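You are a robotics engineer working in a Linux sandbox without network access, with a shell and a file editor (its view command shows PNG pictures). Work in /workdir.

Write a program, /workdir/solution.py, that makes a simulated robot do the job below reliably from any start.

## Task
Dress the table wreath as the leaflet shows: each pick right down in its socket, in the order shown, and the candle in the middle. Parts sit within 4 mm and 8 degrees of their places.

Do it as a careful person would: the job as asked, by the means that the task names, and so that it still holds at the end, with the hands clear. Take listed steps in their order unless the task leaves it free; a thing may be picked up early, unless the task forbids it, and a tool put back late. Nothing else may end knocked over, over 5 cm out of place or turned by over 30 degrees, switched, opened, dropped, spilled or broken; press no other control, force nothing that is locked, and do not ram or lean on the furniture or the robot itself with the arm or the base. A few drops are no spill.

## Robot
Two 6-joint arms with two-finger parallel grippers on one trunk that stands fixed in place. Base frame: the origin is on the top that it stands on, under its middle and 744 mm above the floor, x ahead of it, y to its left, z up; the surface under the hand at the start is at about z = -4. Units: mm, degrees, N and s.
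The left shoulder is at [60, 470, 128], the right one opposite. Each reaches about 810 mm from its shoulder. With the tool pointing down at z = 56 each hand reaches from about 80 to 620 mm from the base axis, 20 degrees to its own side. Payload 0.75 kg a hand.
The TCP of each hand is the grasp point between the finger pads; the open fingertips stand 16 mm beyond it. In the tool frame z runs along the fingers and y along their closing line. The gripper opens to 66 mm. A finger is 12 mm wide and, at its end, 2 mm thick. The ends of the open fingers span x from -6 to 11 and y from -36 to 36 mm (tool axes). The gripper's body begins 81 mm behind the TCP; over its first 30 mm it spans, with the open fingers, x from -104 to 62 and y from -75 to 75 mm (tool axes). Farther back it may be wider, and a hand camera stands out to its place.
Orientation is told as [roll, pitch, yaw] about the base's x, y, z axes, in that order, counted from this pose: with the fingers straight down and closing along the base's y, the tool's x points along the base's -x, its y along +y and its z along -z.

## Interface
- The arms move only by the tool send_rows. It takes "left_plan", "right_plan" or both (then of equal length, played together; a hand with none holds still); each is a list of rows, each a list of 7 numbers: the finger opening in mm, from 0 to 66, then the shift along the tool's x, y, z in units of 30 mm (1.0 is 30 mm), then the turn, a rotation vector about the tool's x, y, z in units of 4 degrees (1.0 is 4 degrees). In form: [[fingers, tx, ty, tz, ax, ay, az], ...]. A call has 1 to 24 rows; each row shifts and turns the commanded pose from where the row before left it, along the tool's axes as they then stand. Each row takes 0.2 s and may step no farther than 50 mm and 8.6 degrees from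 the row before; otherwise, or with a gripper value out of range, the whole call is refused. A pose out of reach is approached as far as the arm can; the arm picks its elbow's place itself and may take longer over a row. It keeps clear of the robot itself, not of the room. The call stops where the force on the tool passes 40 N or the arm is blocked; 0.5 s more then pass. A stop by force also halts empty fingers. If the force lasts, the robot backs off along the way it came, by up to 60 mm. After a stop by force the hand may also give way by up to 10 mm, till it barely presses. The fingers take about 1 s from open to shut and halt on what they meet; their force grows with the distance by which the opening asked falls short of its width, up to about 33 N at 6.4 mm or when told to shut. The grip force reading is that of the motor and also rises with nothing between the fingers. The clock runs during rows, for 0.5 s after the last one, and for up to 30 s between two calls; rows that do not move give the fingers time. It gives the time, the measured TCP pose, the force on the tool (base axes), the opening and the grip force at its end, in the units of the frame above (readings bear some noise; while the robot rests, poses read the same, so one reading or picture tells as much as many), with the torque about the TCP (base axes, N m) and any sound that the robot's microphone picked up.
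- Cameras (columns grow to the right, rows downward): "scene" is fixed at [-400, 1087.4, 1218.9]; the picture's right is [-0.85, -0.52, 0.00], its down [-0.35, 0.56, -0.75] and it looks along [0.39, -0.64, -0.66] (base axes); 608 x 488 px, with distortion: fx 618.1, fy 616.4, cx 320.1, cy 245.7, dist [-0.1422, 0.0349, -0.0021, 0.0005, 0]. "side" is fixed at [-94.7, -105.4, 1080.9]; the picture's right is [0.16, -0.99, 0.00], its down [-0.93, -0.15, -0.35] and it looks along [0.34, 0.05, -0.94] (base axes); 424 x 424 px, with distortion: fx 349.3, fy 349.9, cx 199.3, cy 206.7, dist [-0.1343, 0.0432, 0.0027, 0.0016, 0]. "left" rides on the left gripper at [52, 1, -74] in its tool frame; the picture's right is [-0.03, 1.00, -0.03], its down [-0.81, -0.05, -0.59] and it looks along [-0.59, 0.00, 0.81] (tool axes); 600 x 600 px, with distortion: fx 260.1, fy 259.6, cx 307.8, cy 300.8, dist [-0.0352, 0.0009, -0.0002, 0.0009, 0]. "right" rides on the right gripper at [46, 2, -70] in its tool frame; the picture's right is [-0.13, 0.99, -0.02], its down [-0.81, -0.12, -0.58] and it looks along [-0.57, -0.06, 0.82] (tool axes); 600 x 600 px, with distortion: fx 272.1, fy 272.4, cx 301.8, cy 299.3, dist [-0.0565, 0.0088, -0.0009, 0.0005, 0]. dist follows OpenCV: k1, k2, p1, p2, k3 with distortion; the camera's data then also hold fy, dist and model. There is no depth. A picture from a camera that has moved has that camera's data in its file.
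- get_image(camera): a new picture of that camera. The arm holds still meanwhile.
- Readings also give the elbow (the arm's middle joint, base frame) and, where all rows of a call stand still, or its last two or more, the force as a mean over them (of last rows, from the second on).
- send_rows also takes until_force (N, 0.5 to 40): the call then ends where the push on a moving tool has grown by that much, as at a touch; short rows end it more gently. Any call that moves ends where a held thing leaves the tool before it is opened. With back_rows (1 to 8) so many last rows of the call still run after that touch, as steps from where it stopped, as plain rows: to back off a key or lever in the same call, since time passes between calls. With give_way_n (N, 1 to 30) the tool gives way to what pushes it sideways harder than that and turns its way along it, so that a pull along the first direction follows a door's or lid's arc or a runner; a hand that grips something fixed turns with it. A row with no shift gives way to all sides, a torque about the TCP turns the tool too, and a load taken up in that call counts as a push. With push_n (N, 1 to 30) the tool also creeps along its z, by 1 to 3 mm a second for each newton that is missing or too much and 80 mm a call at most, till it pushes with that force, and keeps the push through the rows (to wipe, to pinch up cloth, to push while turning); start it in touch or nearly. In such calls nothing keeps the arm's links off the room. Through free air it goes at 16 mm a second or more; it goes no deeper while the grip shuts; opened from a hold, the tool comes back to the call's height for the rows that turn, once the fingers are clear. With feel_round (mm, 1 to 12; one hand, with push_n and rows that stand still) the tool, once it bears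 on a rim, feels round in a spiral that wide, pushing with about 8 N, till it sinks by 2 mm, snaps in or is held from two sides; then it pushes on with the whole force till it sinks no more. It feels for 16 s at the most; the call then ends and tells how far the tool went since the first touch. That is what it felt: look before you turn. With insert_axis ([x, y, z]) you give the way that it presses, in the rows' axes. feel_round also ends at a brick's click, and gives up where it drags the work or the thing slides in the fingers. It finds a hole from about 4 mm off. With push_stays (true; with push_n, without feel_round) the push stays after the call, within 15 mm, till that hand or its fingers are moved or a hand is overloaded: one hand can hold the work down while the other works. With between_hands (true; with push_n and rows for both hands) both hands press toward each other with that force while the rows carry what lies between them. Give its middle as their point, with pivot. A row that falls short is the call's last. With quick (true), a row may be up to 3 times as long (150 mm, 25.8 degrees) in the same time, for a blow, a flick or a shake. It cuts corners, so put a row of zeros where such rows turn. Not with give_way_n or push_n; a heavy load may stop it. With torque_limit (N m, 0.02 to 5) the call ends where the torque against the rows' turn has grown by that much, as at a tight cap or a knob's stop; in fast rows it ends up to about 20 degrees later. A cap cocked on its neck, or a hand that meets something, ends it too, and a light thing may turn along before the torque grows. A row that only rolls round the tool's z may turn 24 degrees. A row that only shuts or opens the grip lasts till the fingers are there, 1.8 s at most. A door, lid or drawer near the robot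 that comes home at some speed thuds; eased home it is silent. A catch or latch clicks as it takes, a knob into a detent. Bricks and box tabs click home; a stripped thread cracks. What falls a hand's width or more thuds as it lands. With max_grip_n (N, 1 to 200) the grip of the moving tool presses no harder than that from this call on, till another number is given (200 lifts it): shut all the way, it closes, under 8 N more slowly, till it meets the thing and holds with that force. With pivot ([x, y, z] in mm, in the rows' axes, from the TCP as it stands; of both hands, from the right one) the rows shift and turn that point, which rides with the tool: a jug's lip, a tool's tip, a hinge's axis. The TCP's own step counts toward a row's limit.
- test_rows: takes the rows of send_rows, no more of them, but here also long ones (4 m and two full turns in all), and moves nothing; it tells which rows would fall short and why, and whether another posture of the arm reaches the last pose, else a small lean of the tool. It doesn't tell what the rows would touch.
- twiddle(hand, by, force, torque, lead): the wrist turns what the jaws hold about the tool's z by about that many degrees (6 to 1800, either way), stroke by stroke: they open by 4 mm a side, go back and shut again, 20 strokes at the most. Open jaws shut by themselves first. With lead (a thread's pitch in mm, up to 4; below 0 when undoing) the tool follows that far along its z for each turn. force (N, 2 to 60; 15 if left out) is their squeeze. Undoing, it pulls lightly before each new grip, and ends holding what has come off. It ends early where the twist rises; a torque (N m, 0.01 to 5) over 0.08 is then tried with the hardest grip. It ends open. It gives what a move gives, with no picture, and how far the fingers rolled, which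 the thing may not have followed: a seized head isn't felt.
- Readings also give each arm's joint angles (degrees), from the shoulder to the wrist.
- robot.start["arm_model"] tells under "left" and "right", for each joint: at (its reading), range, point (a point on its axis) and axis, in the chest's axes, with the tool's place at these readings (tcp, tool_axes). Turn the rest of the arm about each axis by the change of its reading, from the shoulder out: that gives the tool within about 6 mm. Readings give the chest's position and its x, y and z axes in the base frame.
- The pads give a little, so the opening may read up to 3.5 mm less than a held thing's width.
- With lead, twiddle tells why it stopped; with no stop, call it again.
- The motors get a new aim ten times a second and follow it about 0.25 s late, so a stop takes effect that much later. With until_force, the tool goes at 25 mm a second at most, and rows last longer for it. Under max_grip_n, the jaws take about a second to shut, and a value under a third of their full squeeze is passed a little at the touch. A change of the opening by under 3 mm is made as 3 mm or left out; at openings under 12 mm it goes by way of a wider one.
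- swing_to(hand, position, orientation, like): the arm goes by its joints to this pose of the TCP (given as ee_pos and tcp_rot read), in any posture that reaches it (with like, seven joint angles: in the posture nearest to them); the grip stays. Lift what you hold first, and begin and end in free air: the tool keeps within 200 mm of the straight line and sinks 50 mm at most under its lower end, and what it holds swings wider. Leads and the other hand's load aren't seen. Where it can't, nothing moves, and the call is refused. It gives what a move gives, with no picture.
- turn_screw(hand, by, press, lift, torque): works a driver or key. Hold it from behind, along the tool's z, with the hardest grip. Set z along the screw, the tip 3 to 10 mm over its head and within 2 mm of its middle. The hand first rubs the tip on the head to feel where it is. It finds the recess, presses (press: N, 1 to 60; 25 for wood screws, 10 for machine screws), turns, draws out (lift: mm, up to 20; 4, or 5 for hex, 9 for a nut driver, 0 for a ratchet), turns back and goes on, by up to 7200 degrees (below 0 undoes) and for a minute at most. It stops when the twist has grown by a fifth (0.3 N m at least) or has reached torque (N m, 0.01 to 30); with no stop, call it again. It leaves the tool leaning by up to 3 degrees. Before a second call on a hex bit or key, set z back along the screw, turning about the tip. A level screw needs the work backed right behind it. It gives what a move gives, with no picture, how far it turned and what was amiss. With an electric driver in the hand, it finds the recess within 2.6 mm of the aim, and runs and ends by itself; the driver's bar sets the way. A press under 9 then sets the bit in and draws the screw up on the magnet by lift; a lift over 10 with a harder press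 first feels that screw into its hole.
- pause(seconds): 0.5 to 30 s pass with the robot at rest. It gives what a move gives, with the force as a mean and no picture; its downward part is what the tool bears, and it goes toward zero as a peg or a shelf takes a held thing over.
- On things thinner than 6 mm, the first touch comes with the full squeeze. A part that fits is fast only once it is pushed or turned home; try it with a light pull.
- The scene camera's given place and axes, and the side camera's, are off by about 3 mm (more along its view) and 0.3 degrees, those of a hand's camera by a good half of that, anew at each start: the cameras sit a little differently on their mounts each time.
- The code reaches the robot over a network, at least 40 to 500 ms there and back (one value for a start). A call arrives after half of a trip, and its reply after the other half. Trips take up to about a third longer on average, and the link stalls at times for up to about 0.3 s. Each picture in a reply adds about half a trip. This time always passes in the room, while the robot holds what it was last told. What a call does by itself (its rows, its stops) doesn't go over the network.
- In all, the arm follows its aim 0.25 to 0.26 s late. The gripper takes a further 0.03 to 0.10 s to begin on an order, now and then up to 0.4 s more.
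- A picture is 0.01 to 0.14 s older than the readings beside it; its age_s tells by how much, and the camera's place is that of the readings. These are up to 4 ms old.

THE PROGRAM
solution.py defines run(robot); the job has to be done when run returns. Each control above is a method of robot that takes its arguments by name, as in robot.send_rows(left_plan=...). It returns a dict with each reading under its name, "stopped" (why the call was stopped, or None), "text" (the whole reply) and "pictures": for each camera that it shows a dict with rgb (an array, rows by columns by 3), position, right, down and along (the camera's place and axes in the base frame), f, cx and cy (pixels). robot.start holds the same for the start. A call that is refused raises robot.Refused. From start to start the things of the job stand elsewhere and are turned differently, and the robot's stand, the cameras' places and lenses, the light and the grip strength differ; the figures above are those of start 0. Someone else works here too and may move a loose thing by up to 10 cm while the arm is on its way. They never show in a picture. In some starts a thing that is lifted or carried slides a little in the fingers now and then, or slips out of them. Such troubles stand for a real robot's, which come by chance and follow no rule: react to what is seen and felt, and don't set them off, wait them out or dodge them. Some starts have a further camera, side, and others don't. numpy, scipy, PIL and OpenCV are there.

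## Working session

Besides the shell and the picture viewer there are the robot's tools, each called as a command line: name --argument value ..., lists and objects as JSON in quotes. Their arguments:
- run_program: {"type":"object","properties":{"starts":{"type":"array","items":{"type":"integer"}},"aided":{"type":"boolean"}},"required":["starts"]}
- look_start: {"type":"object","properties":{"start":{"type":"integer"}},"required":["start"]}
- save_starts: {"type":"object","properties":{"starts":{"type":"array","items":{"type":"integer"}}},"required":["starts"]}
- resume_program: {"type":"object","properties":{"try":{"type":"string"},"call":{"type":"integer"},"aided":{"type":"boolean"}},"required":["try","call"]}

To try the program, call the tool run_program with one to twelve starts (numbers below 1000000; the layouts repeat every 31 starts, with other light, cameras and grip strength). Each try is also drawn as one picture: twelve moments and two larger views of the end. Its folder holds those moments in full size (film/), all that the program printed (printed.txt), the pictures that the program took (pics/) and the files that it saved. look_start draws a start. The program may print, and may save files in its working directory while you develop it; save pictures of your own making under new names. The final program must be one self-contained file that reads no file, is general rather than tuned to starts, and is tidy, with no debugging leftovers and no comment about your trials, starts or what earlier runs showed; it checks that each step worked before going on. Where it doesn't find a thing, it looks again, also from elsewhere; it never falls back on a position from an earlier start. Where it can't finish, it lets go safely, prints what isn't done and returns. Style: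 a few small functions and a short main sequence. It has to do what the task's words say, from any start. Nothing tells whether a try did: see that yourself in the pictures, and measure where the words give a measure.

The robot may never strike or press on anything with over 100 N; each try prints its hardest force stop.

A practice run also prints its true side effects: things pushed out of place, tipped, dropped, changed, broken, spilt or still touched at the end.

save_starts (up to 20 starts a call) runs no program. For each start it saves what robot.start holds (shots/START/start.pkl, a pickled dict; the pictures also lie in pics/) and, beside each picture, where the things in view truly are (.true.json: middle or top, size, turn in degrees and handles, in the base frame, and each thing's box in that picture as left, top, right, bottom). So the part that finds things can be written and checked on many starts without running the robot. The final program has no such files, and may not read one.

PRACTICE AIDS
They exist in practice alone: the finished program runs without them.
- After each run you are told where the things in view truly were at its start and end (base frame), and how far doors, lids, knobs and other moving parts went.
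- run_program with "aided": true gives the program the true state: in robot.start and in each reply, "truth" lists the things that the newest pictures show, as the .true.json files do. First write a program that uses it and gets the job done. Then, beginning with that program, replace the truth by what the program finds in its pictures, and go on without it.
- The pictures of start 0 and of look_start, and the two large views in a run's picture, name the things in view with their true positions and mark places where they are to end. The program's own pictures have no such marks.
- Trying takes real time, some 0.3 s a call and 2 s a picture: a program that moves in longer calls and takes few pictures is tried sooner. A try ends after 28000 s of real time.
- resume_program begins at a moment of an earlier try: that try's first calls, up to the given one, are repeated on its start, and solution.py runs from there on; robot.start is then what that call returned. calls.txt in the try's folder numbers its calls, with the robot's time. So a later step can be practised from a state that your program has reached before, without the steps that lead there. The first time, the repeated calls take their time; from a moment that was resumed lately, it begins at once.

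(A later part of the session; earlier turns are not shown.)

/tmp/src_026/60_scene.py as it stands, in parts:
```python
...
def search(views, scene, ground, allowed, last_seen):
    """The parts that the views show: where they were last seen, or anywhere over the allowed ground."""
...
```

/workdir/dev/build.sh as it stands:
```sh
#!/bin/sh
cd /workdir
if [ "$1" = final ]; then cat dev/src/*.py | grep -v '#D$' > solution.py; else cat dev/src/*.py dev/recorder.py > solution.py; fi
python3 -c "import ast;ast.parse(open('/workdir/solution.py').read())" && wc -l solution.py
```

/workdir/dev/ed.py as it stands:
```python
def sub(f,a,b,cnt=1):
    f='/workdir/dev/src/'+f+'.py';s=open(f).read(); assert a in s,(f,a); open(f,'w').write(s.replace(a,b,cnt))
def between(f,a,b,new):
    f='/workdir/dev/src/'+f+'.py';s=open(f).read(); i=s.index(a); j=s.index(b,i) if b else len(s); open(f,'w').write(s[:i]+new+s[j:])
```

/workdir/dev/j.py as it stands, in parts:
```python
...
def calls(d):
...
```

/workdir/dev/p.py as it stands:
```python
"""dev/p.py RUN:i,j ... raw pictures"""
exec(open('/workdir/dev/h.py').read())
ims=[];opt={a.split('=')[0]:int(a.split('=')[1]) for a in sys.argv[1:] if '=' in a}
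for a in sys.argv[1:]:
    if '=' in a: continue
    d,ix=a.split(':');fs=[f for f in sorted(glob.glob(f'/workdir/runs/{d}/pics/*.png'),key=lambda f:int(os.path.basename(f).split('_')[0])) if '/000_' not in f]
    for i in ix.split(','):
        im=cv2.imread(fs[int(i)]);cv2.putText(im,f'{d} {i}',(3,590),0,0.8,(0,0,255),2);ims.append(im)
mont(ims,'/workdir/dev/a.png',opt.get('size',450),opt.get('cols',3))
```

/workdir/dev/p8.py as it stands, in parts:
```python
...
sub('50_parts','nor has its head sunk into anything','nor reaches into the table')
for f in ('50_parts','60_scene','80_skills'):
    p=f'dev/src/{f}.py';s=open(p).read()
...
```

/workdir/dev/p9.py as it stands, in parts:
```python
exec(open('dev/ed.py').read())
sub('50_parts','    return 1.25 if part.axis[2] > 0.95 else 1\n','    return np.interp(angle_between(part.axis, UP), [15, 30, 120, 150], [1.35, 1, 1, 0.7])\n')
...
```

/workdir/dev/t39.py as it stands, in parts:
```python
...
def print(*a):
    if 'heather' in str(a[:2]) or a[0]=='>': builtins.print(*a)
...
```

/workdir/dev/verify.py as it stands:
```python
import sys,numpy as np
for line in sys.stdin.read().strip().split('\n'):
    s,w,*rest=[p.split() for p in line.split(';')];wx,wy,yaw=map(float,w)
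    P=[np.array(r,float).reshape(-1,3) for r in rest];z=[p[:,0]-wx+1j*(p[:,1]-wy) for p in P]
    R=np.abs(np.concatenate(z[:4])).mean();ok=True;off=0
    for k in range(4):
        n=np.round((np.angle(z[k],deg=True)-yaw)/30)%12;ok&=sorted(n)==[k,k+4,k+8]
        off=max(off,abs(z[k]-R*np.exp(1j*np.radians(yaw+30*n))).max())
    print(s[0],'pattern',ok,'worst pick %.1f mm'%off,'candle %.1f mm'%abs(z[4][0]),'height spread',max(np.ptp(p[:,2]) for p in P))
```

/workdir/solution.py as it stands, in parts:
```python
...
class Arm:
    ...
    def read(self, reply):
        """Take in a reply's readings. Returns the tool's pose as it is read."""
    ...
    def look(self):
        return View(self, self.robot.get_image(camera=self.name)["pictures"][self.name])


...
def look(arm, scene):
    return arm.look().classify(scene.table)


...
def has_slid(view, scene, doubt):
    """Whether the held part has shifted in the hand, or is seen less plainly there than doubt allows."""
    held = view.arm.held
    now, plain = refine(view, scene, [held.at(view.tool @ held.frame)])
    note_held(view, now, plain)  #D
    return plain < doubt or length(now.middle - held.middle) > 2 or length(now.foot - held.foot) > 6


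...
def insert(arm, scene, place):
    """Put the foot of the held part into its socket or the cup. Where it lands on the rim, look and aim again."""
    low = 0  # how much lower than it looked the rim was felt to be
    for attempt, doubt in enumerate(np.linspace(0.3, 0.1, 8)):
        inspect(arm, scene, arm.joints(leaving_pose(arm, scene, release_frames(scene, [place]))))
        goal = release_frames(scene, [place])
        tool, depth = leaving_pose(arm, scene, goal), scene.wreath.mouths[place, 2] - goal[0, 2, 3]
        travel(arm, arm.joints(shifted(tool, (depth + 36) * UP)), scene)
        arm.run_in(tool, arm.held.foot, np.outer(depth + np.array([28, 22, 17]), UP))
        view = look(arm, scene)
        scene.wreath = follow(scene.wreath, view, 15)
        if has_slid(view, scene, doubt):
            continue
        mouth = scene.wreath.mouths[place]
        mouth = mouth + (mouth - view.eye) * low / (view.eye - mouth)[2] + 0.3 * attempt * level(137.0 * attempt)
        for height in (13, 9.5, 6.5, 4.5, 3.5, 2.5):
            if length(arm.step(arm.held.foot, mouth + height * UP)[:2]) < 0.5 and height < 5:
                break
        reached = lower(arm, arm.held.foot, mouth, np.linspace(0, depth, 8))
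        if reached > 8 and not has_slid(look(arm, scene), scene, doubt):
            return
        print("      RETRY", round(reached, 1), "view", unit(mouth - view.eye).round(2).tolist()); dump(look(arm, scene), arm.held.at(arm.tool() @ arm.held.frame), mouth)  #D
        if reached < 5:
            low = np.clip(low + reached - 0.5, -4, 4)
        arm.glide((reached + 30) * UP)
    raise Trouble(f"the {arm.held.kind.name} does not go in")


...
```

View /workdir/runs/042_start342/film.png

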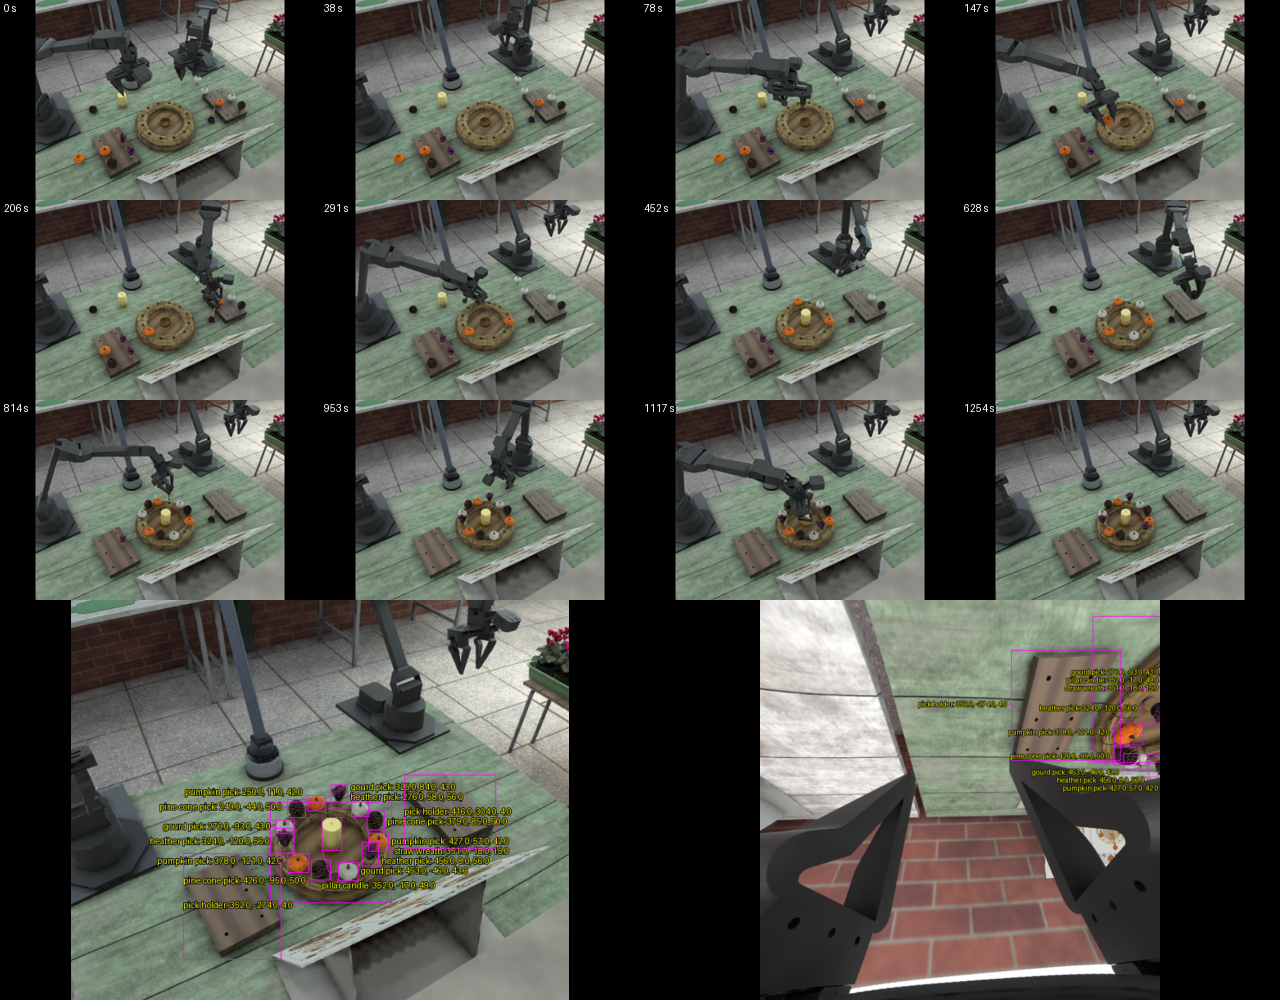

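```bash
cd /workdir && for s in 342 311; do echo == $s; grep -v "step\|costs\|found\|white" runs/042_start$s/out.txt | grep -A7 "MOVE heather left -> None\|Trouble" | head -40; done; grep -B24 -A3 "RETRY 23.5" runs/042_start342/out.txt; python3 dev/p.py 042_start342:131,132,133,134
```

```text
== 342
MOVE heather left -> None lean 137 cost 78 call 730
    close [0.8 1.4 0.5] [-0. -0. -1.] 0.61 
    at [ 0.7  0.  -1.7]
    gripped 38.11309977715953
    left [-2.4  1.5 -1.1] [ 0.1 -1.   0.1] 0.55 
MOVE heather left -> 3 lean 54 cost 7 call 760
    close [-0.5  2.9  1.6] [ 0.  -1.   0.2] 0.71 
    at [1.4 0.3 1.9]
--
Trouble: stopped in row 3 (left hand): the held thing left the tool; the commanded pose is now the measured one.
MOVE heather right -> 3 lean 33 cost 2 call 879
    close [ 1.1  1.5 -1.3] [-0.  -0.3  1. ] 0.59 
    at [ 0.8  1.1 -0.6]
    gripped 33.64753222833702
      held [ 0.1 -0.4  0.1] [34.4 -5.1 65.7] moved [-6.2 -2.6  4.2] 0.72 pic160
      follow [3] [-0.3  0.8  0. ] 0.0 [0.]
      held [ 0.  -0.3 -0. ] [35.4 -5.  65. ] moved [ 1.1  0.1 -0.8] 0.71 pic161
== 311
MOVE heather left -> None lean 143 cost 76 call 642
    close [1.5 1.3 2.5] [-0. -0. -1.] 0.53 
    at [ 0.1  1.3 -1.2]
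    gripped 38.478324967586914
    left [ 1.  -0.2 -0.2] [-0.6 -0.8 -0.2] 0.27 
MOVE heather left -> 3 lean 62 cost 7 call 671
    close [ 2.  13.2  4.9] [-0.6 -0.7  0.3] 0.63 
    at [ 1.7 -1.1  2. ]
      step [-0.6  0.1  0.2] 
      step [ 0.5 -0.2 -0.8] 
    at [1.4 0.3 1.9]
      step [-0.1 -0.4 -0.1] 
    gripped 34.06293386078563
      held [-0.9 -0.1  4.2] [56.8 -1.  50.7] moved [ 0.6 -0.3  0.3] 0.71 pic131
      step [-0.1  0.7 -2.5] 
      step [ 0.4 -0.3 -0.5] 
      step [0.4 0.5 0.9] 
      follow [ 3 11] [ 0.2 -0.4  0. ] -0.24 [0.  0.3]
      held [-1.  -0.1  3.7] [56.7 -1.  50.3] moved [-0.1 -0.  -0.5] 0.6 pic132
      step [-0.9  0.  -0.4] 
      step [-0.3  0.  -1.4] 
      step [ 0.3 -0.1  0.3] 
      step [ 0.5 -0.1  0.8] 
      step [-0.4  0.   0. ] [ 3.1 -0.9  2.5]
      step [-1.3  0.2  0.1] [-9.8  6.  -0.8]
      step [-0.7  0.3  0.7] [-8.6  6.3 -0.3]
      step [ 0.2 -0.7 -0.5] [-10.3   6.1   0. ]
      step [ 0.1 -0.7  1.4] [ 4.5 -3.   1.6]
      step [-0.3 -0.1  0. ] [ 4.2 -2.6  1.6]
      step [-0.3  0.3 -0.3] [ 2.2 -0.4  1.9]
      step [-0.1  1.5 -3.1] [-0.6  2.   1.8]
      held [-0.4 -0.3  4.3] [58.8 -1.2 48.8] moved [ 2.  -0.2 -1.9] 0.3 pic133
      RETRY 23.5 view [-0.07, -0.65, -0.76] pic134
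Trouble: stopped in row 3 (left hand): the held thing left the tool; the commanded pose is now the measured one.
  white [0.1 0.1 0.3]
  found pumpkin [([385.0, -124.0, 53.0], 5, 0.79), ([435.0, 54.0, 53.0], 3, 0.79), ([258.0, 8.0, 53.0], 2, 0.79)]
```

View /workdir/dev/a.png

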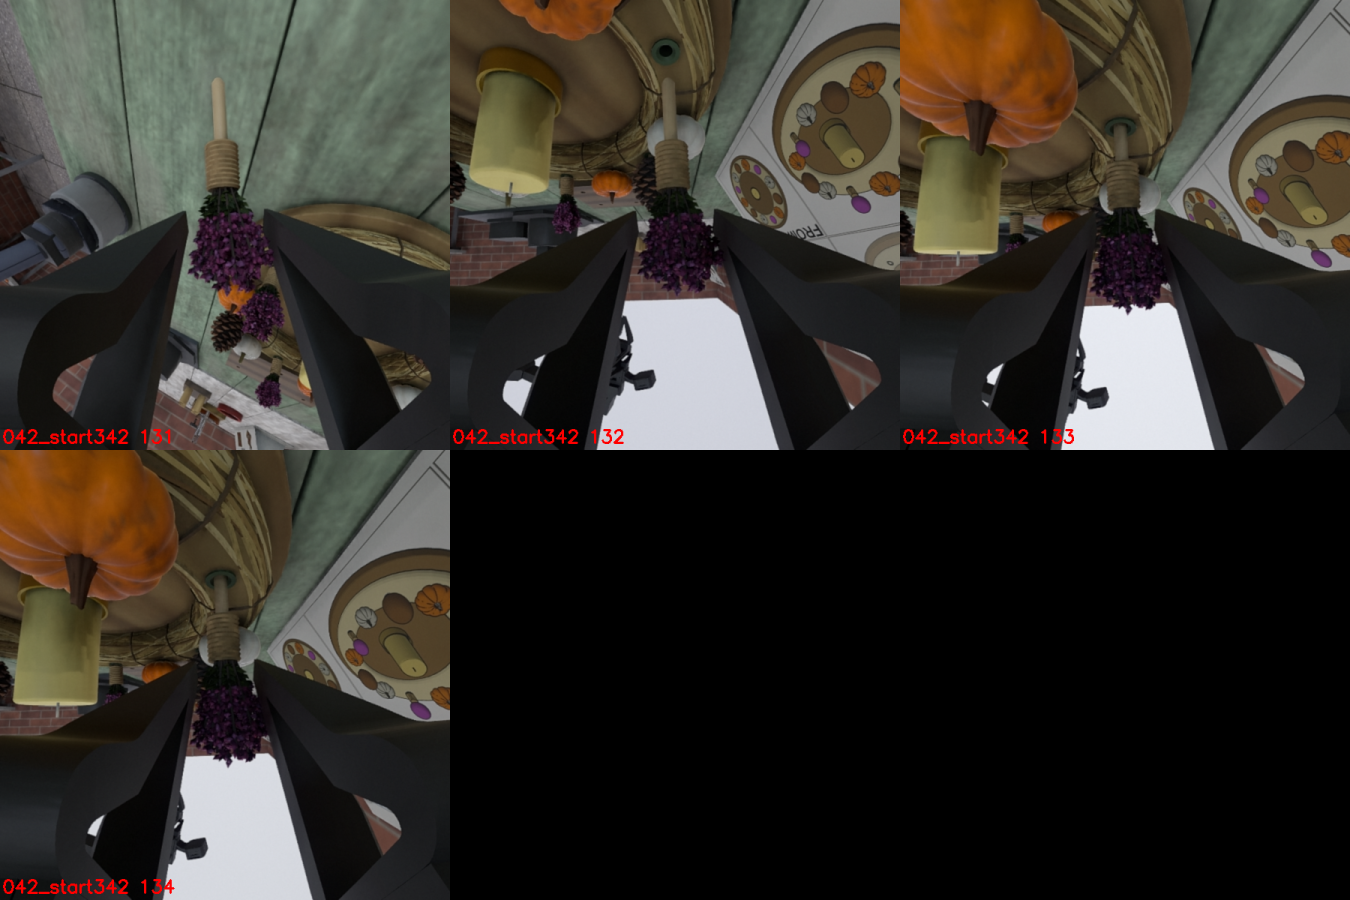

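```bash
cd /workdir && python3 - <<'E'
import glob,re,numpy as np
pl=[]
for f in sorted(glob.glob('runs/0[2-4]*/out.txt')):
    L=[l.rstrip() for l in open(f) if 'step' not in l]
    for i,l in enumerate(L):
        m=re.search(r'RETRY (\S+)',l)
        if m and float(m.group(1))>8 and int(f[5:8])>=24: print(f[5:-8],L[i-1].strip(),'|',l.strip())
        if l.strip().startswith('left [') and 'held' in L[i-1] and int(f[5:8])>=24:
            m=re.search(r'\] (\S+) pic',L[i-1])
            if m: pl.append(float(m.group(1)))
print(len(pl),np.percentile(pl,[0,0.5,1,2,5,10,50]))
E
```

```text
025_start209 held [2.1 0.8 0.6] [21.6 -0.5 39.5] moved [ 0.3 -0.2  0. ] 0.27  pic154 | RETRY 19.9 view [0.39, -0.46, -0.8] pic155
027_start200 held [ 1.   0.5 -2. ] [60.7  0.9 49.7] moved [ 5.6  0.  -5.5] 0.42 pic251 | RETRY 19.4 view [0.05, 0.58, -0.81] pic252
027_start216 held [-0.9  0.3  4.1] [22.4 -1.5 40.8] moved [-0.4 -1.9 -0.4] 0.28 pic136 | RETRY 8.5 view [0.09, -0.63, -0.77] pic137
035_start320 held [ 0.1 -0.   4.4] [44.5  1.  31. ] moved [-0.1  0.5  0.1] 0.1 pic130 | RETRY 19.5 view [0.82, 0.08, -0.57] pic131
035_start320 held [-0.1 -0.1  5.4] [43.8  1.3 32.8] moved [-0.4  1.2  0. ] 0.17 pic134 | RETRY 18.9 view [0.82, 0.07, -0.57] pic135
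035_start320 held [-0.1 -0.2  4.3] [44.9  0.5 29.8] moved [-0.   0.3 -0. ] 0.11 pic141 | RETRY 18.2 view [0.83, 0.09, -0.56] pic142
042_start342 held [-0.4 -0.3  4.3] [58.8 -1.2 48.8] moved [ 2.  -0.2 -1.9] 0.3 pic133 | RETRY 23.5 view [-0.07, -0.65, -0.76] pic134
169 [0.16   0.2776 0.3204 0.3436 0.388  0.428  0.58  ]
```

```bash
cd /workdir && python3 - <<'E'
exec(open('dev/ed.py').read())
sub('80_skills','''        if reached > 8 and not has_slid(look(arm, scene), scene, doubt):
''','''        if reached > 8 and not has_slid(look(arm, scene), scene, 0.7 * doubt):  # pegs show poorly against straw
''')
E
sh dev/build.sh final; cp solution.py dev/final_043.py; diff dev/final_040.py solution.py; grep -n "print(\|open(\|truth\|pickle" solution.py; awk 'length>120' solution.py | wc -l; python3 -m pyflakes solution.py 2>&1 | head
```

```text
1255 solution.py
909,910c909,911
<     """Batches of tool poses in a part's frame that come at it from above at random, and what each costs."""
<     heading, lean, spin, back = RANDOM.uniform(0, [360, 60, 360, 8], (300, 12, 4)).T
---
>     """Tool poses in a part's frame that come at it at random, a batch for each lean, and what each costs."""
>     heading, lean, spin, back = RANDOM.uniform(0, [360, 5, 360, 8], (300, 12, 4)).T
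>     lean += np.arange(0, 60, 5)[:, None]
1163c1164
<         if reached > 8 and not has_slid(look(arm, scene), scene, doubt):
---
>         if reached > 8 and not has_slid(look(arm, scene), scene, 0.7 * doubt):  # pegs show poorly against straw
1252:            print(f"Trouble: {trouble}.")
1255:    print(f"Not done: {undone}." if undone else "Done: the wreath is dressed.")
0
python3.13: No module named pyflakes
```

run_program --starts '[372,373,374,375,380,382,391,400]'

```text
start 372: the program ran to its end; ended at 1437 s after 962 calls; force stops 0; side effects: none; picture: runs/043_start372/film.png
truly, at the start (base frame, mm): straw wreath middle [266.0, -15.0, 21.0], turned -73.0 degrees; pumpkin pick middle [65.0, 307.0, 28.0], turned -102.0 degrees; pine cone pick middle [217.0, -506.0, 11.0], turned 36.0 degrees; gourd pick middle [301.0, -328.0, 34.0], turned -89.0 degrees; heather pick middle [361.0, -236.0, 47.0], turned 64.0 degrees; pumpkin pick middle [265.0, 207.0, 32.0], turned -61.0 degrees; pine cone pick middle [256.0, 286.0, 41.0], turned -13.0 degrees; gourd pick middle [98.0, -248.0, 30.0], turned 68.0 degrees; heather pick middle [337.0, 214.0, 47.0], turned -163.0 degrees; pumpkin pick middle [374.0, -316.0, 32.0], turned -54.0 degrees; pine cone pick middle [497.0, 256.0, 12.0], turned 84.0 degrees; gourd pick middle [153.0, -367.0, 30.0], turned 40.0 degrees; heather pick middle [289.0, -248.0, 47.0], turned 0.0 degrees; pillar candle middle [16.0, 122.0, 35.0], turned -132.0 degrees; leaflet middle [583.0, -60.0, 122.0], turned -91.0 degrees; pick holder middle [294.0, -290.0, 9.0], turned -80.0 degrees
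truly, at the end (base frame, mm): straw wreath middle [266.0, -15.0, 21.0], turned -73.0 degrees; pumpkin pick middle [339.0, 65.0, 48.0], turned 111.0 degrees; pine cone pick middle [162.0, -48.0, 56.0], turned -1.0 degrees; gourd pick middle [193.0, -95.0, 50.0], turned -72.0 degrees; heather pick middle [242.0, -119.0, 62.0], turned 83.0 degrees; pumpkin pick middle [160.0, 9.0, 48.0], turned 126.0 degrees; pine cone pick middle [290.0, 91.0, 56.0], turned -55.0 degrees; gourd pick middle [371.0, -38.0, 50.0], turned -10.0 degrees; heather pick middle [369.0, 19.0, 62.0], turned 63.0 degrees; pumpkin pick middle [298.0, -118.0, 48.0], turned -162.0 degrees; pine cone pick middle [345.0, -88.0, 56.0], turned -32.0 degrees; gourd pick middle [233.0, 88.0, 50.0], turned -152.0 degrees; heather pick middle [187.0, 59.0, 62.0], turned 140.0 degrees; pillar candle middle [266.0, -14.0, 55.0], turned 21.0 degrees; pick holder middle [294.0, -290.0, 9.0], turned -80.0 degrees; pick holder middle [260.0, 247.0, 9.0], turned -83.0 degrees
Done: the wreath is dressed.

start 373: the program ran to its end; ended at 1203 s after 926 calls; force stops 0; side effects: none; picture: runs/043_start373/film.png
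truly, at the start (base frame, mm): straw wreath middle [351.0, -18.0, 15.0], turned -75.0 degrees; pumpkin pick middle [324.0, -414.0, 23.0], turned 175.0 degrees; pine cone pick middle [67.0, -265.0, 6.0], turned 97.0 degrees; gourd pick middle [422.0, 343.0, 28.0], turned -157.0 degrees; heather pick middle [425.0, -236.0, 41.0], turned 12.0 degrees; pumpkin pick middle [351.0, -313.0, 26.0], turned -139.0 degrees; pine cone pick middle [423.0, -315.0, 35.0], turned -94.0 degrees; gourd pick middle [212.0, 301.0, 24.0], turned -175.0 degrees; heather pick middle [454.0, 178.0, 37.0], turned -172.0 degrees; pumpkin pick middle [410.0, 266.0, 26.0], turned -122.0 degrees; pine cone pick middle [493.0, 331.0, 35.0], turned -106.0 degrees; gourd pick middle [303.0, 267.0, 24.0], turned -79.0 degrees; heather pick middle [355.0, -233.0, 40.0], turned -12.0 degrees; pillar candle middle [123.0, -119.0, 29.0], turned -65.0 degrees; pick holder middle [352.0, -274.0, 4.0], turned -92.0 degrees; pick holder middle [416.0, 304.0, 4.0], turned -99.0 degrees
truly, at the end (base frame, mm): straw wreath middle [351.0, -18.0, 15.0], turned -75.0 degrees; pumpkin pick middle [378.0, -120.0, 42.0], turned 77.0 degrees; pine cone pick middle [425.0, -93.0, 50.0], turned 115.0 degrees; gourd pick middle [276.0, -91.0, 43.0], turned 134.0 degrees; heather pick middle [322.0, -118.0, 56.0], turned -94.0 degrees; pumpkin pick middle [249.0, 10.0, 42.0], turned -22.0 degrees; pine cone pick middle [248.0, -46.0, 50.0], turned -91.0 degrees; gourd pick middle [325.0, 85.0, 43.0], turned -26.0 degrees; heather pick middle [453.0, 9.0, 56.0], turned 95.0 degrees; pumpkin pick middle [426.0, 57.0, 42.0], turned 167.0 degrees; pine cone pick middle [380.0, 84.0, 50.0], turned -41.0 degrees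; gourd pick middle [454.0, -46.0, 43.0], turned -170.0 degrees; heather pick middle [276.0, 57.0, 56.0], turned 48.0 degrees; pillar candle middle [352.0, -17.0, 49.0], turned -48.0 degrees; pick holder middle [352.0, -274.0, 4.0], turned -92.0 degrees; pick holder middle [416.0, 305.0, 4.0], turned -99.0 degrees
Done: the wreath is dressed.

start 374: the program ran to its end; ended at 944 s after 743 calls; force stops 0; side effects: none; picture: runs/043_start374/film.png
truly, at the start (base frame, mm): straw wreath middle [253.0, -32.0, 23.0], turned -92.0 degrees; pumpkin pick middle [46.0, -282.0, 31.0], turned -95.0 degrees; pine cone pick middle [415.0, -304.0, 43.0], turned 65.0 degrees; gourd pick middle [248.0, 184.0, 36.0], turned -53.0 degrees; heather pick middle [397.0, -226.0, 49.0], turned 41.0 degrees; pumpkin pick middle [342.0, -323.0, 35.0], turned 94.0 degrees; pine cone pick middle [236.0, 263.0, 43.0], turned 145.0 degrees; gourd pick middle [354.0, -493.0, 32.0], turned -96.0 degrees; heather pick middle [322.0, 198.0, 49.0], turned -158.0 degrees; pumpkin pick middle [310.0, 275.0, 35.0], turned -56.0 degrees; pine cone pick middle [269.0, -341.0, 43.0], turned -140.0 degrees; gourd pick middle [62.0, 170.0, 32.0], turned 113.0 degrees; heather pick middle [325.0, -247.0, 49.0], turned 4.0 degrees; pillar candle middle [-6.0, 225.0, 38.0], turned -171.0 degrees; pick holder middle [332.0, -284.0, 11.0], turned -76.0 degrees; leaflet middle [550.0, 134.0, 125.0], turned -73.0 degrees
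truly, at the end (base frame, mm): straw wreath middle [253.0, -32.0, 23.0], turned -92.0 degrees; pumpkin pick middle [249.0, -141.0, 51.0], turned 38.0 degrees; pine cone pick middle [143.0, -28.0, 59.0], turned 65.0 degrees; gourd pick middle [156.0, -83.0, 52.0], turned 180.0 degrees; heather pick middle [194.0, -125.0, 65.0], turned 88.0 degrees; pumpkin pick middle [350.0, 20.0, 51.0], turned 85.0 degrees; pine cone pick middle [311.0, 62.0, 59.0], turned -95.0 degrees; gourd pick middle [346.0, -89.0, 52.0], turned -91.0 degrees; heather pick middle [363.0, -37.0, 65.0], turned 70.0 degrees; pumpkin pick middle [160.0, 26.0, 51.0], turned -74.0 degrees; pine cone pick middle [304.0, -129.0, 59.0], turned 100.0 degrees; gourd pick middle [257.0, 78.0, 52.0], turned -79.0 degrees; heather pick middle [200.0, 66.0, 65.0], turned 160.0 degrees; pillar candle middle [254.0, -31.0, 58.0], turned -89.0 degrees; pick holder middle [332.0, -284.0, 11.0], turned -76.0 degrees; pick holder middle [241.0, 224.0, 11.0], turned -81.0 degrees
Done: the wreath is dressed.

start 375: the program ran to its end; ended at 2794 s after 1633 calls; force stops 0; side effects: none; picture: runs/043_start375/film.png
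truly, at the start (base frame, mm): straw wreath middle [321.0, -18.0, 24.0], turned -105.0 degrees; pumpkin pick middle [264.0, -425.0, 32.0], turned 79.0 degrees; pine cone pick middle [112.0, -273.0, 15.0], turned 45.0 degrees; gourd pick middle [387.0, 284.0, 37.0], turned 42.0 degrees; heather pick middle [387.0, -229.0, 50.0], turned 48.0 degrees; pumpkin pick middle [313.0, -309.0, 35.0], turned 66.0 degrees; pine cone pick middle [366.0, 209.0, 44.0], turned 64.0 degrees; gourd pick middle [279.0, 415.0, 33.0], turned -109.0 degrees; heather pick middle [386.0, 158.0, 24.0], turned -168.0 degrees; pumpkin pick middle [386.0, -309.0, 35.0], turned 58.0 degrees; pine cone pick middle [582.0, 258.0, 15.0], turned -91.0 degrees; gourd pick middle [295.0, 228.0, 37.0], turned -18.0 degrees; heather pick middle [316.0, -228.0, 50.0], turned -19.0 degrees; pillar candle middle [157.0, -171.0, 39.0], turned 109.0 degrees; pick holder middle [313.0, -269.0, 13.0], turned -90.0 degrees; pick holder middle [377.0, 246.0, 13.0], turned -106.0 degrees
truly, at the end (base frame, mm): straw wreath middle [321.0, -18.0, 24.0], turned -105.0 degrees; pumpkin pick middle [292.0, -123.0, 51.0], turned -36.0 degrees; pine cone pick middle [348.0, -122.0, 60.0], turned 84.0 degrees; gourd pick middle [348.0, 85.0, 53.0], turned 178.0 degrees; heather pick middle [295.0, 85.0, 65.0], turned 104.0 degrees; pumpkin pick middle [245.0, 59.0, 51.0], turned -40.0 degrees; pine cone pick middle [397.0, 56.0, 60.0], turned 120.0 degrees; gourd pick middle [395.0, -95.0, 53.0], turned 150.0 degrees; heather pick middle [245.0, -94.0, 65.0], turned -88.0 degrees; pumpkin pick middle [424.0, 8.0, 51.0], turned 29.0 degrees; pine cone pick middle [217.0, 10.0, 60.0], turned -55.0 degrees;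 gourd pick middle [217.0, -46.0, 53.0], turned -104.0 degrees; heather pick middle [425.0, -47.0, 65.0], turned 7.0 degrees; pillar candle middle [320.0, -19.0, 58.0], turned 140.0 degrees; pick holder middle [313.0, -269.0, 13.0], turned -90.0 degrees; pick holder middle [377.0, 246.0, 13.0], turned -106.0 degrees
Trouble: stopped in row 7 (right hand): the held thing left the tool; the commanded pose is now the measured one.
Trouble: stopped in row 7 (right hand): the held thing left the tool; the commanded pose is now the measured one.
Trouble: the gourd does not go in.
Trouble: the gourd does not go in.
Done: the wreath is dressed.

start 380: the program ran to its end; ended at 1196 s after 907 calls; force stops 0; side effects: none; picture: runs/043_start380/film.png
truly, at the start (base frame, mm): straw wreath middle [252.0, -1.0, 20.0], turned -100.0 degrees; pumpkin pick middle [33.0, 295.0, 28.0], turned -65.0 degrees; pine cone pick middle [216.0, 206.0, 41.0], turned -83.0 degrees; gourd pick middle [186.0, -309.0, 34.0], turned 106.0 degrees; heather pick middle [386.0, -216.0, 22.0], turned -60.0 degrees; pumpkin pick middle [285.0, 298.0, 32.0], turned 96.0 degrees; pine cone pick middle [207.0, 289.0, 41.0], turned 147.0 degrees; gourd pick middle [2.0, -164.0, 30.0], turned -143.0 degrees; heather pick middle [408.0, 315.0, 6.0], turned 44.0 degrees; pumpkin pick middle [422.0, -337.0, 28.0], turned 159.0 degrees; pine cone pick middle [138.0, 198.0, 41.0], turned 55.0 degrees; gourd pick middle [264.0, -300.0, 34.0], turned 176.0 degrees; heather pick middle [257.0, -220.0, 48.0], turned -13.0 degrees; pillar candle middle [306.0, -475.0, 36.0], turned 157.0 degrees; leaflet middle [540.0, 11.0, 137.0], turned -87.0 degrees; pick holder middle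 [259.0, -259.0, 8.0], turned -84.0 degrees
truly, at the end (base frame, mm): straw wreath middle [252.0, -1.0, 20.0], turned -100.0 degrees; pumpkin pick middle [360.0, 37.0, 49.0], turned 48.0 degrees; pine cone pick middle [138.0, 19.0, 58.0], turned -43.0 degrees; gourd pick middle [340.0, -76.0, 51.0], turned -38.0 degrees; heather pick middle [180.0, -89.0, 64.0], turned -26.0 degrees; pumpkin pick middle [165.0, 73.0, 49.0], turned 117.0 degrees; pine cone pick middle [290.0, -109.0, 58.0], turned -87.0 degrees; gourd pick middle [144.0, -40.0, 51.0], turned 148.0 degrees; heather pick middle [215.0, 106.0, 64.0], turned 97.0 degrees; pumpkin pick middle [232.0, -115.0, 49.0], turned 51.0 degrees; pine cone pick middle [325.0, 86.0, 58.0], turned -149.0 degrees; gourd pick middle [273.0, 112.0, 51.0], turned 63.0 degrees; heather pick middle [366.0, -22.0, 64.0], turned -32.0 degrees; pillar candle middle [253.0, -2.0, 57.0], turned 173.0 degrees; pick holder middle [259.0, -259.0, 8.0], turned -84.0 degrees; pick holder middle [212.0, 248.0, 8.0], turned -84.0 degrees
Trouble: the heather sits badly in the hand.
Done: the wreath is dressed.

start 382: the program ran to its end; ended at 1294 s after 940 calls; force stops 0; side effects: none; picture: runs/043_start382/film.png
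truly, at the start (base frame, mm): straw wreath middle [247.0, 49.0, 18.0], turned -89.0 degrees; pumpkin pick middle [174.0, -174.0, 29.0], turned -78.0 degrees; pine cone pick middle [19.0, -306.0, 10.0], turned 62.0 degrees; gourd pick middle [318.0, 238.0, 30.0], turned -87.0 degrees; heather pick middle [379.0, -256.0, 6.0], turned 157.0 degrees; pumpkin pick middle [301.0, -267.0, 29.0], turned -127.0 degrees; pine cone pick middle [232.0, -257.0, 37.0], turned -175.0 degrees; gourd pick middle [340.0, 308.0, 30.0], turned 119.0 degrees; heather pick middle [382.0, 215.0, 42.0], turned 172.0 degrees; pumpkin pick middle [406.0, 287.0, 29.0], turned -159.0 degrees; pine cone pick middle [274.0, 329.0, 37.0], turned -148.0 degrees; gourd pick middle [266.0, -443.0, 27.0], turned -94.0 degrees; heather pick middle [243.0, -181.0, 42.0], turned -4.0 degrees; pillar candle middle [103.0, 258.0, 32.0], turned -125.0 degrees; pick holder middle [329.0, 273.0, 7.0], turned -108.0 degrees; pick holder middle [237.0, -220.0, 7.0], turned -98.0 degrees
truly, at the end (base frame, mm): straw wreath middle [247.0, 49.0, 18.0], turned -89.0 degrees; pumpkin pick middle [249.0, -52.0, 44.0], turned -81.0 degrees; pine cone pick middle [144.0, 46.0, 52.0], turned 148.0 degrees; gourd pick middle [245.0, 150.0, 45.0], turned -77.0 degrees; heather pick middle [199.0, -40.0, 57.0], turned -117.0 degrees; pumpkin pick middle [157.0, 98.0, 44.0], turned -139.0 degrees; pine cone pick middle [299.0, -38.0, 52.0], turned 71.0 degrees; gourd pick middle [336.0, 0.0, 45.0], turned 162.0 degrees; heather pick middle [194.0, 136.0, 57.0], turned 5.0 degrees; pumpkin pick middle [334.0, 102.0, 44.0], turned -114.0 degrees; pine cone pick middle [296.0, 138.0, 52.0], turned 152.0 degrees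; gourd pick middle [159.0, -4.0, 45.0], turned 144.0 degrees; heather pick middle [347.0, 50.0, 57.0], turned 37.0 degrees; pillar candle middle [247.0, 49.0, 50.0], turned -72.0 degrees; pick holder middle [329.0, 273.0, 7.0], turned -108.0 degrees; pick holder middle [237.0, -221.0, 7.0], turned -98.0 degrees
Trouble: the pine cone is not where it was.
Done: the wreath is dressed.

start 391: the program ran to its end; ended at 1230 s after 909 calls; force stops 0; side effects: none; picture: runs/043_start391/film.png
truly, at the start (base frame, mm): straw wreath middle [301.0, -8.0, 24.0], turned -64.0 degrees; pumpkin pick middle [305.0, -410.0, 32.0], turned 168.0 degrees; pine cone pick middle [133.0, -253.0, 16.0], turned -98.0 degrees; gourd pick middle [420.0, -316.0, 38.0], turned 70.0 degrees; heather pick middle [548.0, -205.0, 11.0], turned -116.0 degrees; pumpkin pick middle [279.0, 313.0, 36.0], turned -71.0 degrees; pine cone pick middle [287.0, 235.0, 44.0], turned -102.0 degrees; gourd pick middle [327.0, -261.0, 38.0], turned 157.0 degrees; heather pick middle [416.0, 255.0, 11.0], turned -5.0 degrees; pumpkin pick middle [514.0, -356.0, 32.0], turned -71.0 degrees; pine cone pick middle [456.0, 314.0, 16.0], turned -172.0 degrees; gourd pick middle [140.0, 256.0, 34.0], turned 46.0 degrees; heather pick middle [395.0, -238.0, 50.0], turned 6.0 degrees; pillar candle middle [42.0, 333.0, 39.0], turned 35.0 degrees; pick holder middle [409.0, -278.0, 13.0], turned -74.0 degrees; leaflet middle [631.0, 1.0, 124.0], turned -83.0 degrees
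truly, at the end (base frame, mm): straw wreath middle [301.0, -8.0, 24.0], turned -64.0 degrees; pumpkin pick middle [193.0, 0.0, 52.0], turned 9.0 degrees; pine cone pick middle [204.0, -55.0, 60.0], turned -161.0 degrees; gourd pick middle [409.0, -16.0, 53.0], turned 50.0 degrees; heather pick middle [292.0, -116.0, 66.0], turned -78.0 degrees; pumpkin pick middle [362.0, 80.0, 52.0], turned 11.0 degrees; pine cone pick middle [309.0, 100.0, 60.0], turned -132.0 degrees; gourd pick middle [241.0, -99.0, 53.0], turned -32.0 degrees; heather pick middle [398.0, 37.0, 66.0], turned -29.0 degrees; pumpkin pick middle [348.0, -106.0, 52.0], turned -19.0 degrees; pine cone pick middle [391.0, -71.0, 60.0], turned -26.0 degrees; gourd pick middle [255.0, 89.0, 53.0], turned 31.0 degrees; heather pick middle [211.0, 54.0, 66.0], turned 162.0 degrees; pillar candle middle [301.0, -8.0, 59.0], turned -55.0 degrees; pick holder middle [282.0, 282.0, 13.0], turned -81.0 degrees; pick holder middle [408.0, -278.0, 13.0], turned -74.0 degrees
Done: the wreath is dressed.

start 400: the program ran to its end; ended at 1513 s after 933 calls; force stops 0; side effects: none; picture: runs/043_start400/film.png
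truly, at the start (base frame, mm): straw wreath middle [387.0, 83.0, 17.0], turned -85.0 degrees; pumpkin pick middle [137.0, 338.0, 24.0], turned -144.0 degrees; pine cone pick middle [317.0, -332.0, 36.0], turned -117.0 degrees; gourd pick middle [379.0, 268.0, 30.0], turned -80.0 degrees; heather pick middle [516.0, -134.0, 4.0], turned 18.0 degrees; pumpkin pick middle [445.0, 349.0, 28.0], turned -99.0 degrees; pine cone pick middle [374.0, 344.0, 36.0], turned 32.0 degrees; gourd pick middle [243.0, -247.0, 26.0], turned 84.0 degrees; heather pick middle [450.0, 276.0, 42.0], turned -166.0 degrees; pumpkin pick middle [527.0, -233.0, 24.0], turned 76.0 degrees; pine cone pick middle [372.0, -287.0, 36.0], turned 159.0 degrees; gourd pick middle [201.0, 263.0, 26.0], turned 72.0 degrees; heather pick middle [324.0, -231.0, 42.0], turned 29.0 degrees; pillar candle middle [181.0, -362.0, 31.0], turned -172.0 degrees; pick holder middle [348.0, -257.0, 6.0], turned -51.0 degrees; pick holder middle [376.0, 306.0, 6.0], turned -86.0 degrees
truly, at the end (base frame, mm): straw wreath middle [387.0, 83.0, 17.0], turned -85.0 degrees; pumpkin pick middle [293.0, 127.0, 43.0], turned -2.0 degrees; pine cone pick middle [284.0, 75.0, 51.0], turned -99.0 degrees; gourd pick middle [378.0, 188.0, 45.0], turned -68.0 degrees; heather pick middle [326.0, 169.0, 57.0], turned 98.0 degrees; pumpkin pick middle [473.0, 144.0, 43.0], turned -68.0 degrees; pine cone pick middle [430.0, 179.0, 51.0], turned 117.0 degrees; gourd pick middle [303.0, 23.0, 45.0], turned -130.0 degrees; heather pick middle [492.0, 92.0, 57.0], turned -143.0 degrees; pumpkin pick middle [397.0, -20.0, 43.0], turned 0.0 degrees; pine cone pick middle [448.0, -2.0, 51.0], turned 57.0 degrees; gourd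 pick middle [482.0, 39.0, 45.0], turned -70.0 degrees; heather pick middle [344.0, -12.0, 57.0], turned -90.0 degrees; pillar candle middle [387.0, 83.0, 50.0], turned 57.0 degrees; pick holder middle [376.0, 306.0, 6.0], turned -86.0 degrees; pick holder middle [353.0, -254.0, 6.0], turned -53.0 degrees
Trouble: the heather sits badly in the hand.
Done: the wreath is dressed.
```

```bash
cd /workdir && python3 dev/verify.py <<'E'
372;266 -15 -73;339 65 48 160 9 48 298 -118 48;162 -48 56 290 91 56 345 -88 56;193 -95 50 371 -38 50 233 88 50;242 -119 62 369 19 62 187 59 62;266 -14 55
373;351 -18 -75;378 -120 42 249 10 42 426 57 42;425 -93 50 248 -46 50 380 84 50;276 -91 43 325 85 43 454 -46 43;322 -118 56 453 9 56 276 57 56;352 -17 49
374;253 -32 -92;249 -141 51 350 20 51 160 26 51;143 -28 59 311 62 59 304 -129 59;156 -83 52 346 -89 52 257 78 52;194 -125 65 363 -37 65 200 66 65;254 -31 58
375;321 -18 -105;292 -123 51 245 59 51 424 8 51;348 -122 60 397 56 60 217 10 60;348 85 53 395 -95 53 217 -46 53;295 85 65 245 -94 65 425 -47 65;320 -19 58
380;252 -1 -100;360 37 49 165 73 49 232 -115 49;138 19 58 290 -109 58 325 86 58;340 -76 51 144 -40 51 273 112 51;180 -89 64 215 106 64 366 -22 64;253 -2 57
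382;247 49 -89;249 -52 44 157 98 44 334 102 44;144 46 52 299 -38 52 296 138 52;245 150 45 336 0 45 159 -4 45;199 -40 57 194 136 57 347 50 57;247 49 50
391;301 -8 -64;193 0 52 362 80 52 348 -106 52;204 -55 60 309 100 60 391 -71 60;409 -16 53 241 -99 53 255 89 53;292 -116 66 398 37 66 211 54 66;301 -8 59
400;387 83 -85;293 127 43 473 144 43 397 -20 43;284 75 51 430 179 51 448 -2 51;378 188 45 303 23 45 482 39 45;326 169 57 492 92 57 344 -12 57;387 83 50
E
cat runs/043_start375/printed.txt; ls runs/043_start375/pics/*.png | wc -l; cat dev/p.py; head -5 runs/043_start375/calls.txt;  grep -n -i "stop\|left the" runs/043_start375/calls.txt | head
```

```text
372 pattern True worst pick 2.4 mm candle 1.0 mm height spread 0.0
373 pattern True worst pick 2.7 mm candle 1.4 mm height spread 0.0
374 pattern True worst pick 1.7 mm candle 1.4 mm height spread 0.0
375 pattern True worst pick 2.2 mm candle 1.4 mm height spread 0.0
380 pattern True worst pick 2.4 mm candle 1.4 mm height spread 0.0
382 pattern True worst pick 1.8 mm candle 0.0 mm height spread 0.0
391 pattern True worst pick 2.5 mm candle 0.0 mm height spread 0.0
400 pattern True worst pick 1.7 mm candle 0.0 mm height spread 0.0
Trouble: stopped in row 7 (right hand): the held thing left the tool; the commanded pose is now the measured one.
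Trouble: stopped in row 7 (right hand): the held thing left the tool; the commanded pose is now the measured one.
Trouble: the gourd does not go in.
Trouble: the gourd does not go in.
Done: the wreath is dressed.
295
"""dev/p.py RUN:i,j ... raw pictures"""
exec(open('/workdir/dev/h.py').read())
ims=[];opt={a.split('=')[0]:int(a.split('=')[1]) for a in sys.argv[1:] if '=' in a}
for a in sys.argv[1:]:
    if '=' in a: continue
    d,ix=a.split(':');fs=[f for f in sorted(glob.glob(f'/workdir/runs/{d}/pics/*.png'),key=lambda f:int(os.path.basename(f).split('_')[0])) if '/000_' not in f]
    for i in ix.split(','):
        im=cv2.imread(fs[int(i)]);cv2.putText(im,f'{d} {i}',(3,590),0,0.8,(0,0,255),2);ims.append(im)
mont(ims,'/workdir/dev/a.png',opt.get('size',450),opt.get('cols',3))
1 3.6 s send_rows
2 4.7 s swing_to
3 8.1 s send_rows
4 9.2 s swing_to
5 13.1 s send_rows
```

View /workdir/runs/043_start375/film.png

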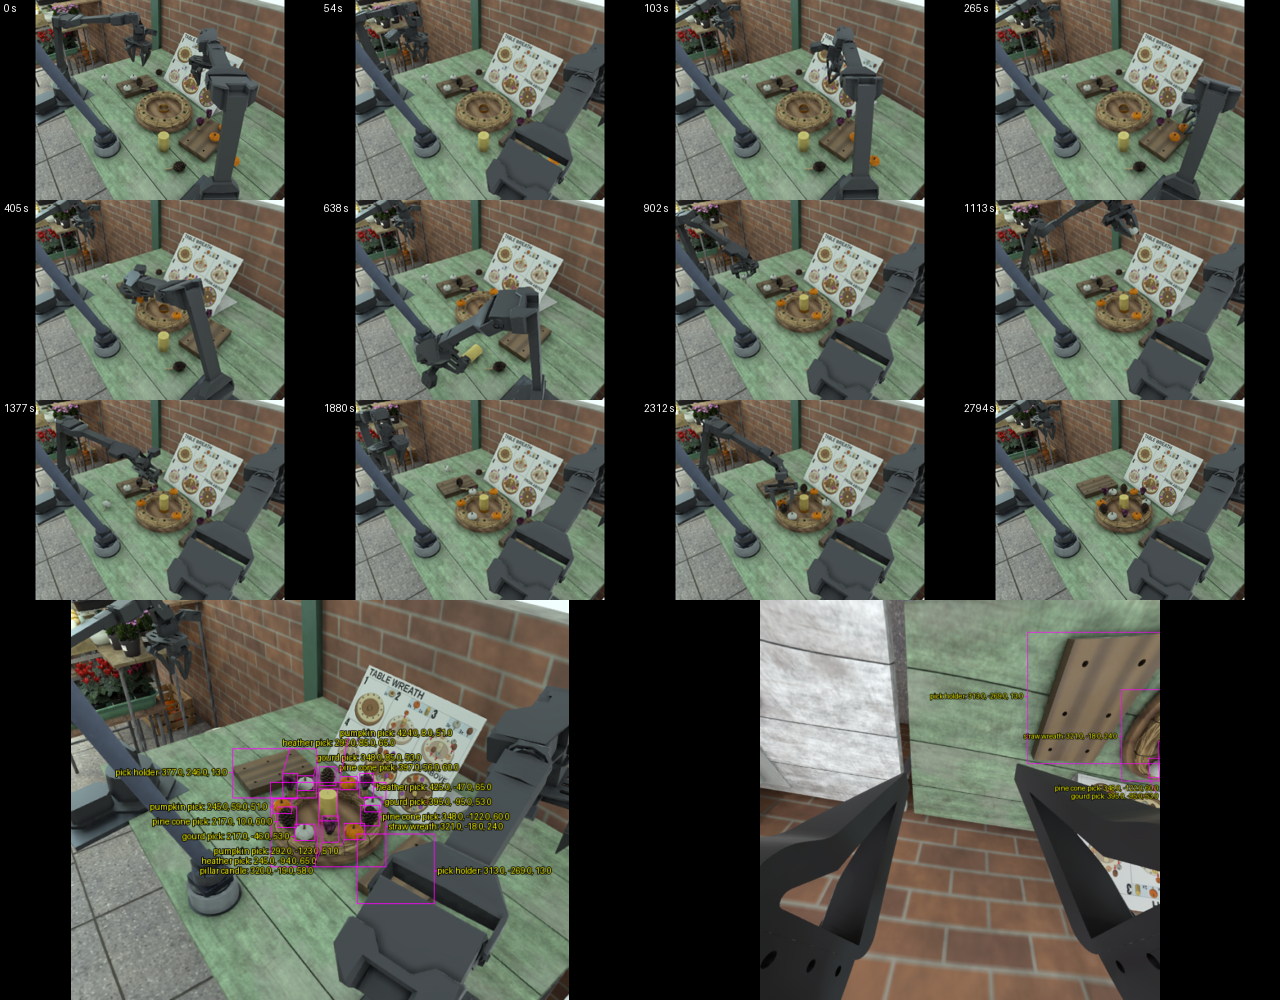

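```bash
cd /workdir && python3 - <<'E'
import glob,os
fs=[f for f in sorted(glob.glob('runs/043_start375/pics/*.png'),key=lambda f:int(os.path.basename(f).split('_')[0])) if '/000_' not in f]
C=[l.split() for l in open('runs/043_start375/calls.txt')];T=[c for c in C if 'get_image' in c[-1] or 'get_image' in ' '.join(c)]
print(' '.join(f"{i}:{os.path.basename(f).split('_')[1][0]}@{float(t[1]):.0f}" for i,(f,t) in enumerate(zip(fs,T))))
E
```

```text
0:l@15 1:l@19 2:l@23 3:l@28 4:l@33 5:l@37 6:l@41 7:l@46 8:l@50 9:l@56 10:l@62 11:r@72 12:r@76 13:r@80 14:r@86 15:r@90 16:r@94 17:r@99 18:r@104 19:r@108 20:r@113 21:r@118 22:r@160 23:r@165 24:r@172 25:r@186 26:r@197 27:r@213 28:r@223 29:r@240 30:r@245 31:r@255 32:r@260 33:r@267 34:r@279 35:r@294 36:r@314 37:r@323 38:r@342 39:r@347 40:r@356 41:r@361 42:r@368 43:r@387 44:r@396 45:r@411 46:r@416 47:r@423 48:r@430 49:r@437 50:l@462 51:l@466 52:l@470 53:l@475 54:l@480 55:l@484 56:l@488 57:l@494 58:l@498 59:l@504 60:l@509 61:r@521 62:r@526 63:r@530 64:r@535 65:r@540 66:r@544 67:r@548 68:r@553 69:r@557 70:r@562 71:r@567 72:r@612 73:r@621 74:r@628 75:r@635 76:r@642 77:l@668 78:l@673 79:l@676 80:l@682 81:l@686 82:l@690 83:l@694 84:l@699 85:l@704 86:l@709 87:l@715 88:r@728 89:r@732 90:r@736 91:r@741 92:r@746 93:r@750 94:r@754 95:r@760 96:r@764 97:r@769 98:r@775 99:r@814 100:r@821 101:r@828 102:r@842 103:r@855 104:r@870 105:r@875 106:l@893 107:l@898 108:l@905 109:l@922 110:l@934 111:l@955 112:l@966 113:l@982 114:l@993 115:l@1012 116:l@1025 117:l@1049 118:l@1063 119:l@1084 120:l@1096 121:l@1118 122:l@1130 123:l@1148 124:l@1157 125:l@1196 126:l@1207 127:l@1212 128:l@1216 129:l@1221 130:l@1225 131:l@1230 132:l@1234 133:l@1239 134:l@1243 135:l@1248 136:l@1254 137:r@1266 138:r@1270 139:r@1275 140:r@1279 141:r@1284 142:r@1288 143:r@1292 144:r@1297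 145:r@1301 146:r@1307 147:r@1312 148:l@1342 149:l@1347 150:l@1354 151:l@1371 152:l@1383 153:l@1399 154:l@1404 155:l@1411 156:l@1416 157:l@1423 158:l@1437 159:l@1448 160:l@1468 161:l@1481 162:l@1498 163:l@1503 164:l@1515 165:l@1524 166:l@1531 167:l@1542 168:l@1554 169:l@1573 170:l@1584 171:l@1600 172:l@1611 173:l@1633 174:l@1644 175:l@1664 176:l@1676 177:l@1699 178:l@1713 179:l@1736 180:l@1748 181:l@1770 182:l@1782 183:l@1821 184:l@1835 185:l@1839 186:l@1844 187:l@1849 188:l@1853 189:l@1858 190:l@1862 191:l@1867 192:l@1871 193:l@1876 194:l@1882 195:r@1892 196:r@1897 197:r@1901 198:r@1906 199:r@1911 200:r@1915 201:r@1920 202:r@1924 203:r@1929 204:r@1934 205:r@1940 206:l@1968 207:l@1976 208:l@1983 209:l@1998 210:l@2014 211:l@2038 212:l@2053 213:l@2077 214:l@2091 215:l@2107 216:l@2113 217:l@2127 218:l@2133 219:l@2140 220:l@2153 221:l@2165 222:l@2183 223:l@2194 224:l@2214 225:l@2224 226:l@2238 227:l@2244 228:l@2254 229:l@2261 230:l@2268 231:l@2285 232:l@2293 233:l@2310 234:l@2316 235:r@2328 236:r@2336 237:r@2343 238:r@2354 239:r@2364 240:r@2380 241:r@2385 242:r@2393 243:r@2398 244:r@2405 245:r@2418 246:r@2428 247:r@2444 248:r@2449 249:r@2459 250:r@2465 251:r@2472 252:r@2483 253:r@2495 254:r@2510 255:r@2515 256:l@2537 257:l@2548 258:l@2556 259:l@2583 260:l@2590 261:l@2597 262:l@2604 263:l@2611 264:l@2618 265:l@2634 266:l@2646 267:l@2660 268:l@2665 269:l@2680 270:l@2685 271:l@2689 272:l@2694 273:l@2698 274:l@2703 275:l@2707 276:l@2712 277:l@2717 278:l@2722 279:l@2728 280:r@2740 281:r@2745 282:r@2749 283:r@2754 284:r@2759 285:r@2764 286:r@2768 287:r@2773 288:r@2778 289:r@2783 290:r@2789
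```

save_starts --starts '[375]'

```text
shots/375: start.pkl, pics/000_scene.true.json, pics/000_right.true.json, pics/000_left.true.json, pics/000_side.true.json
```

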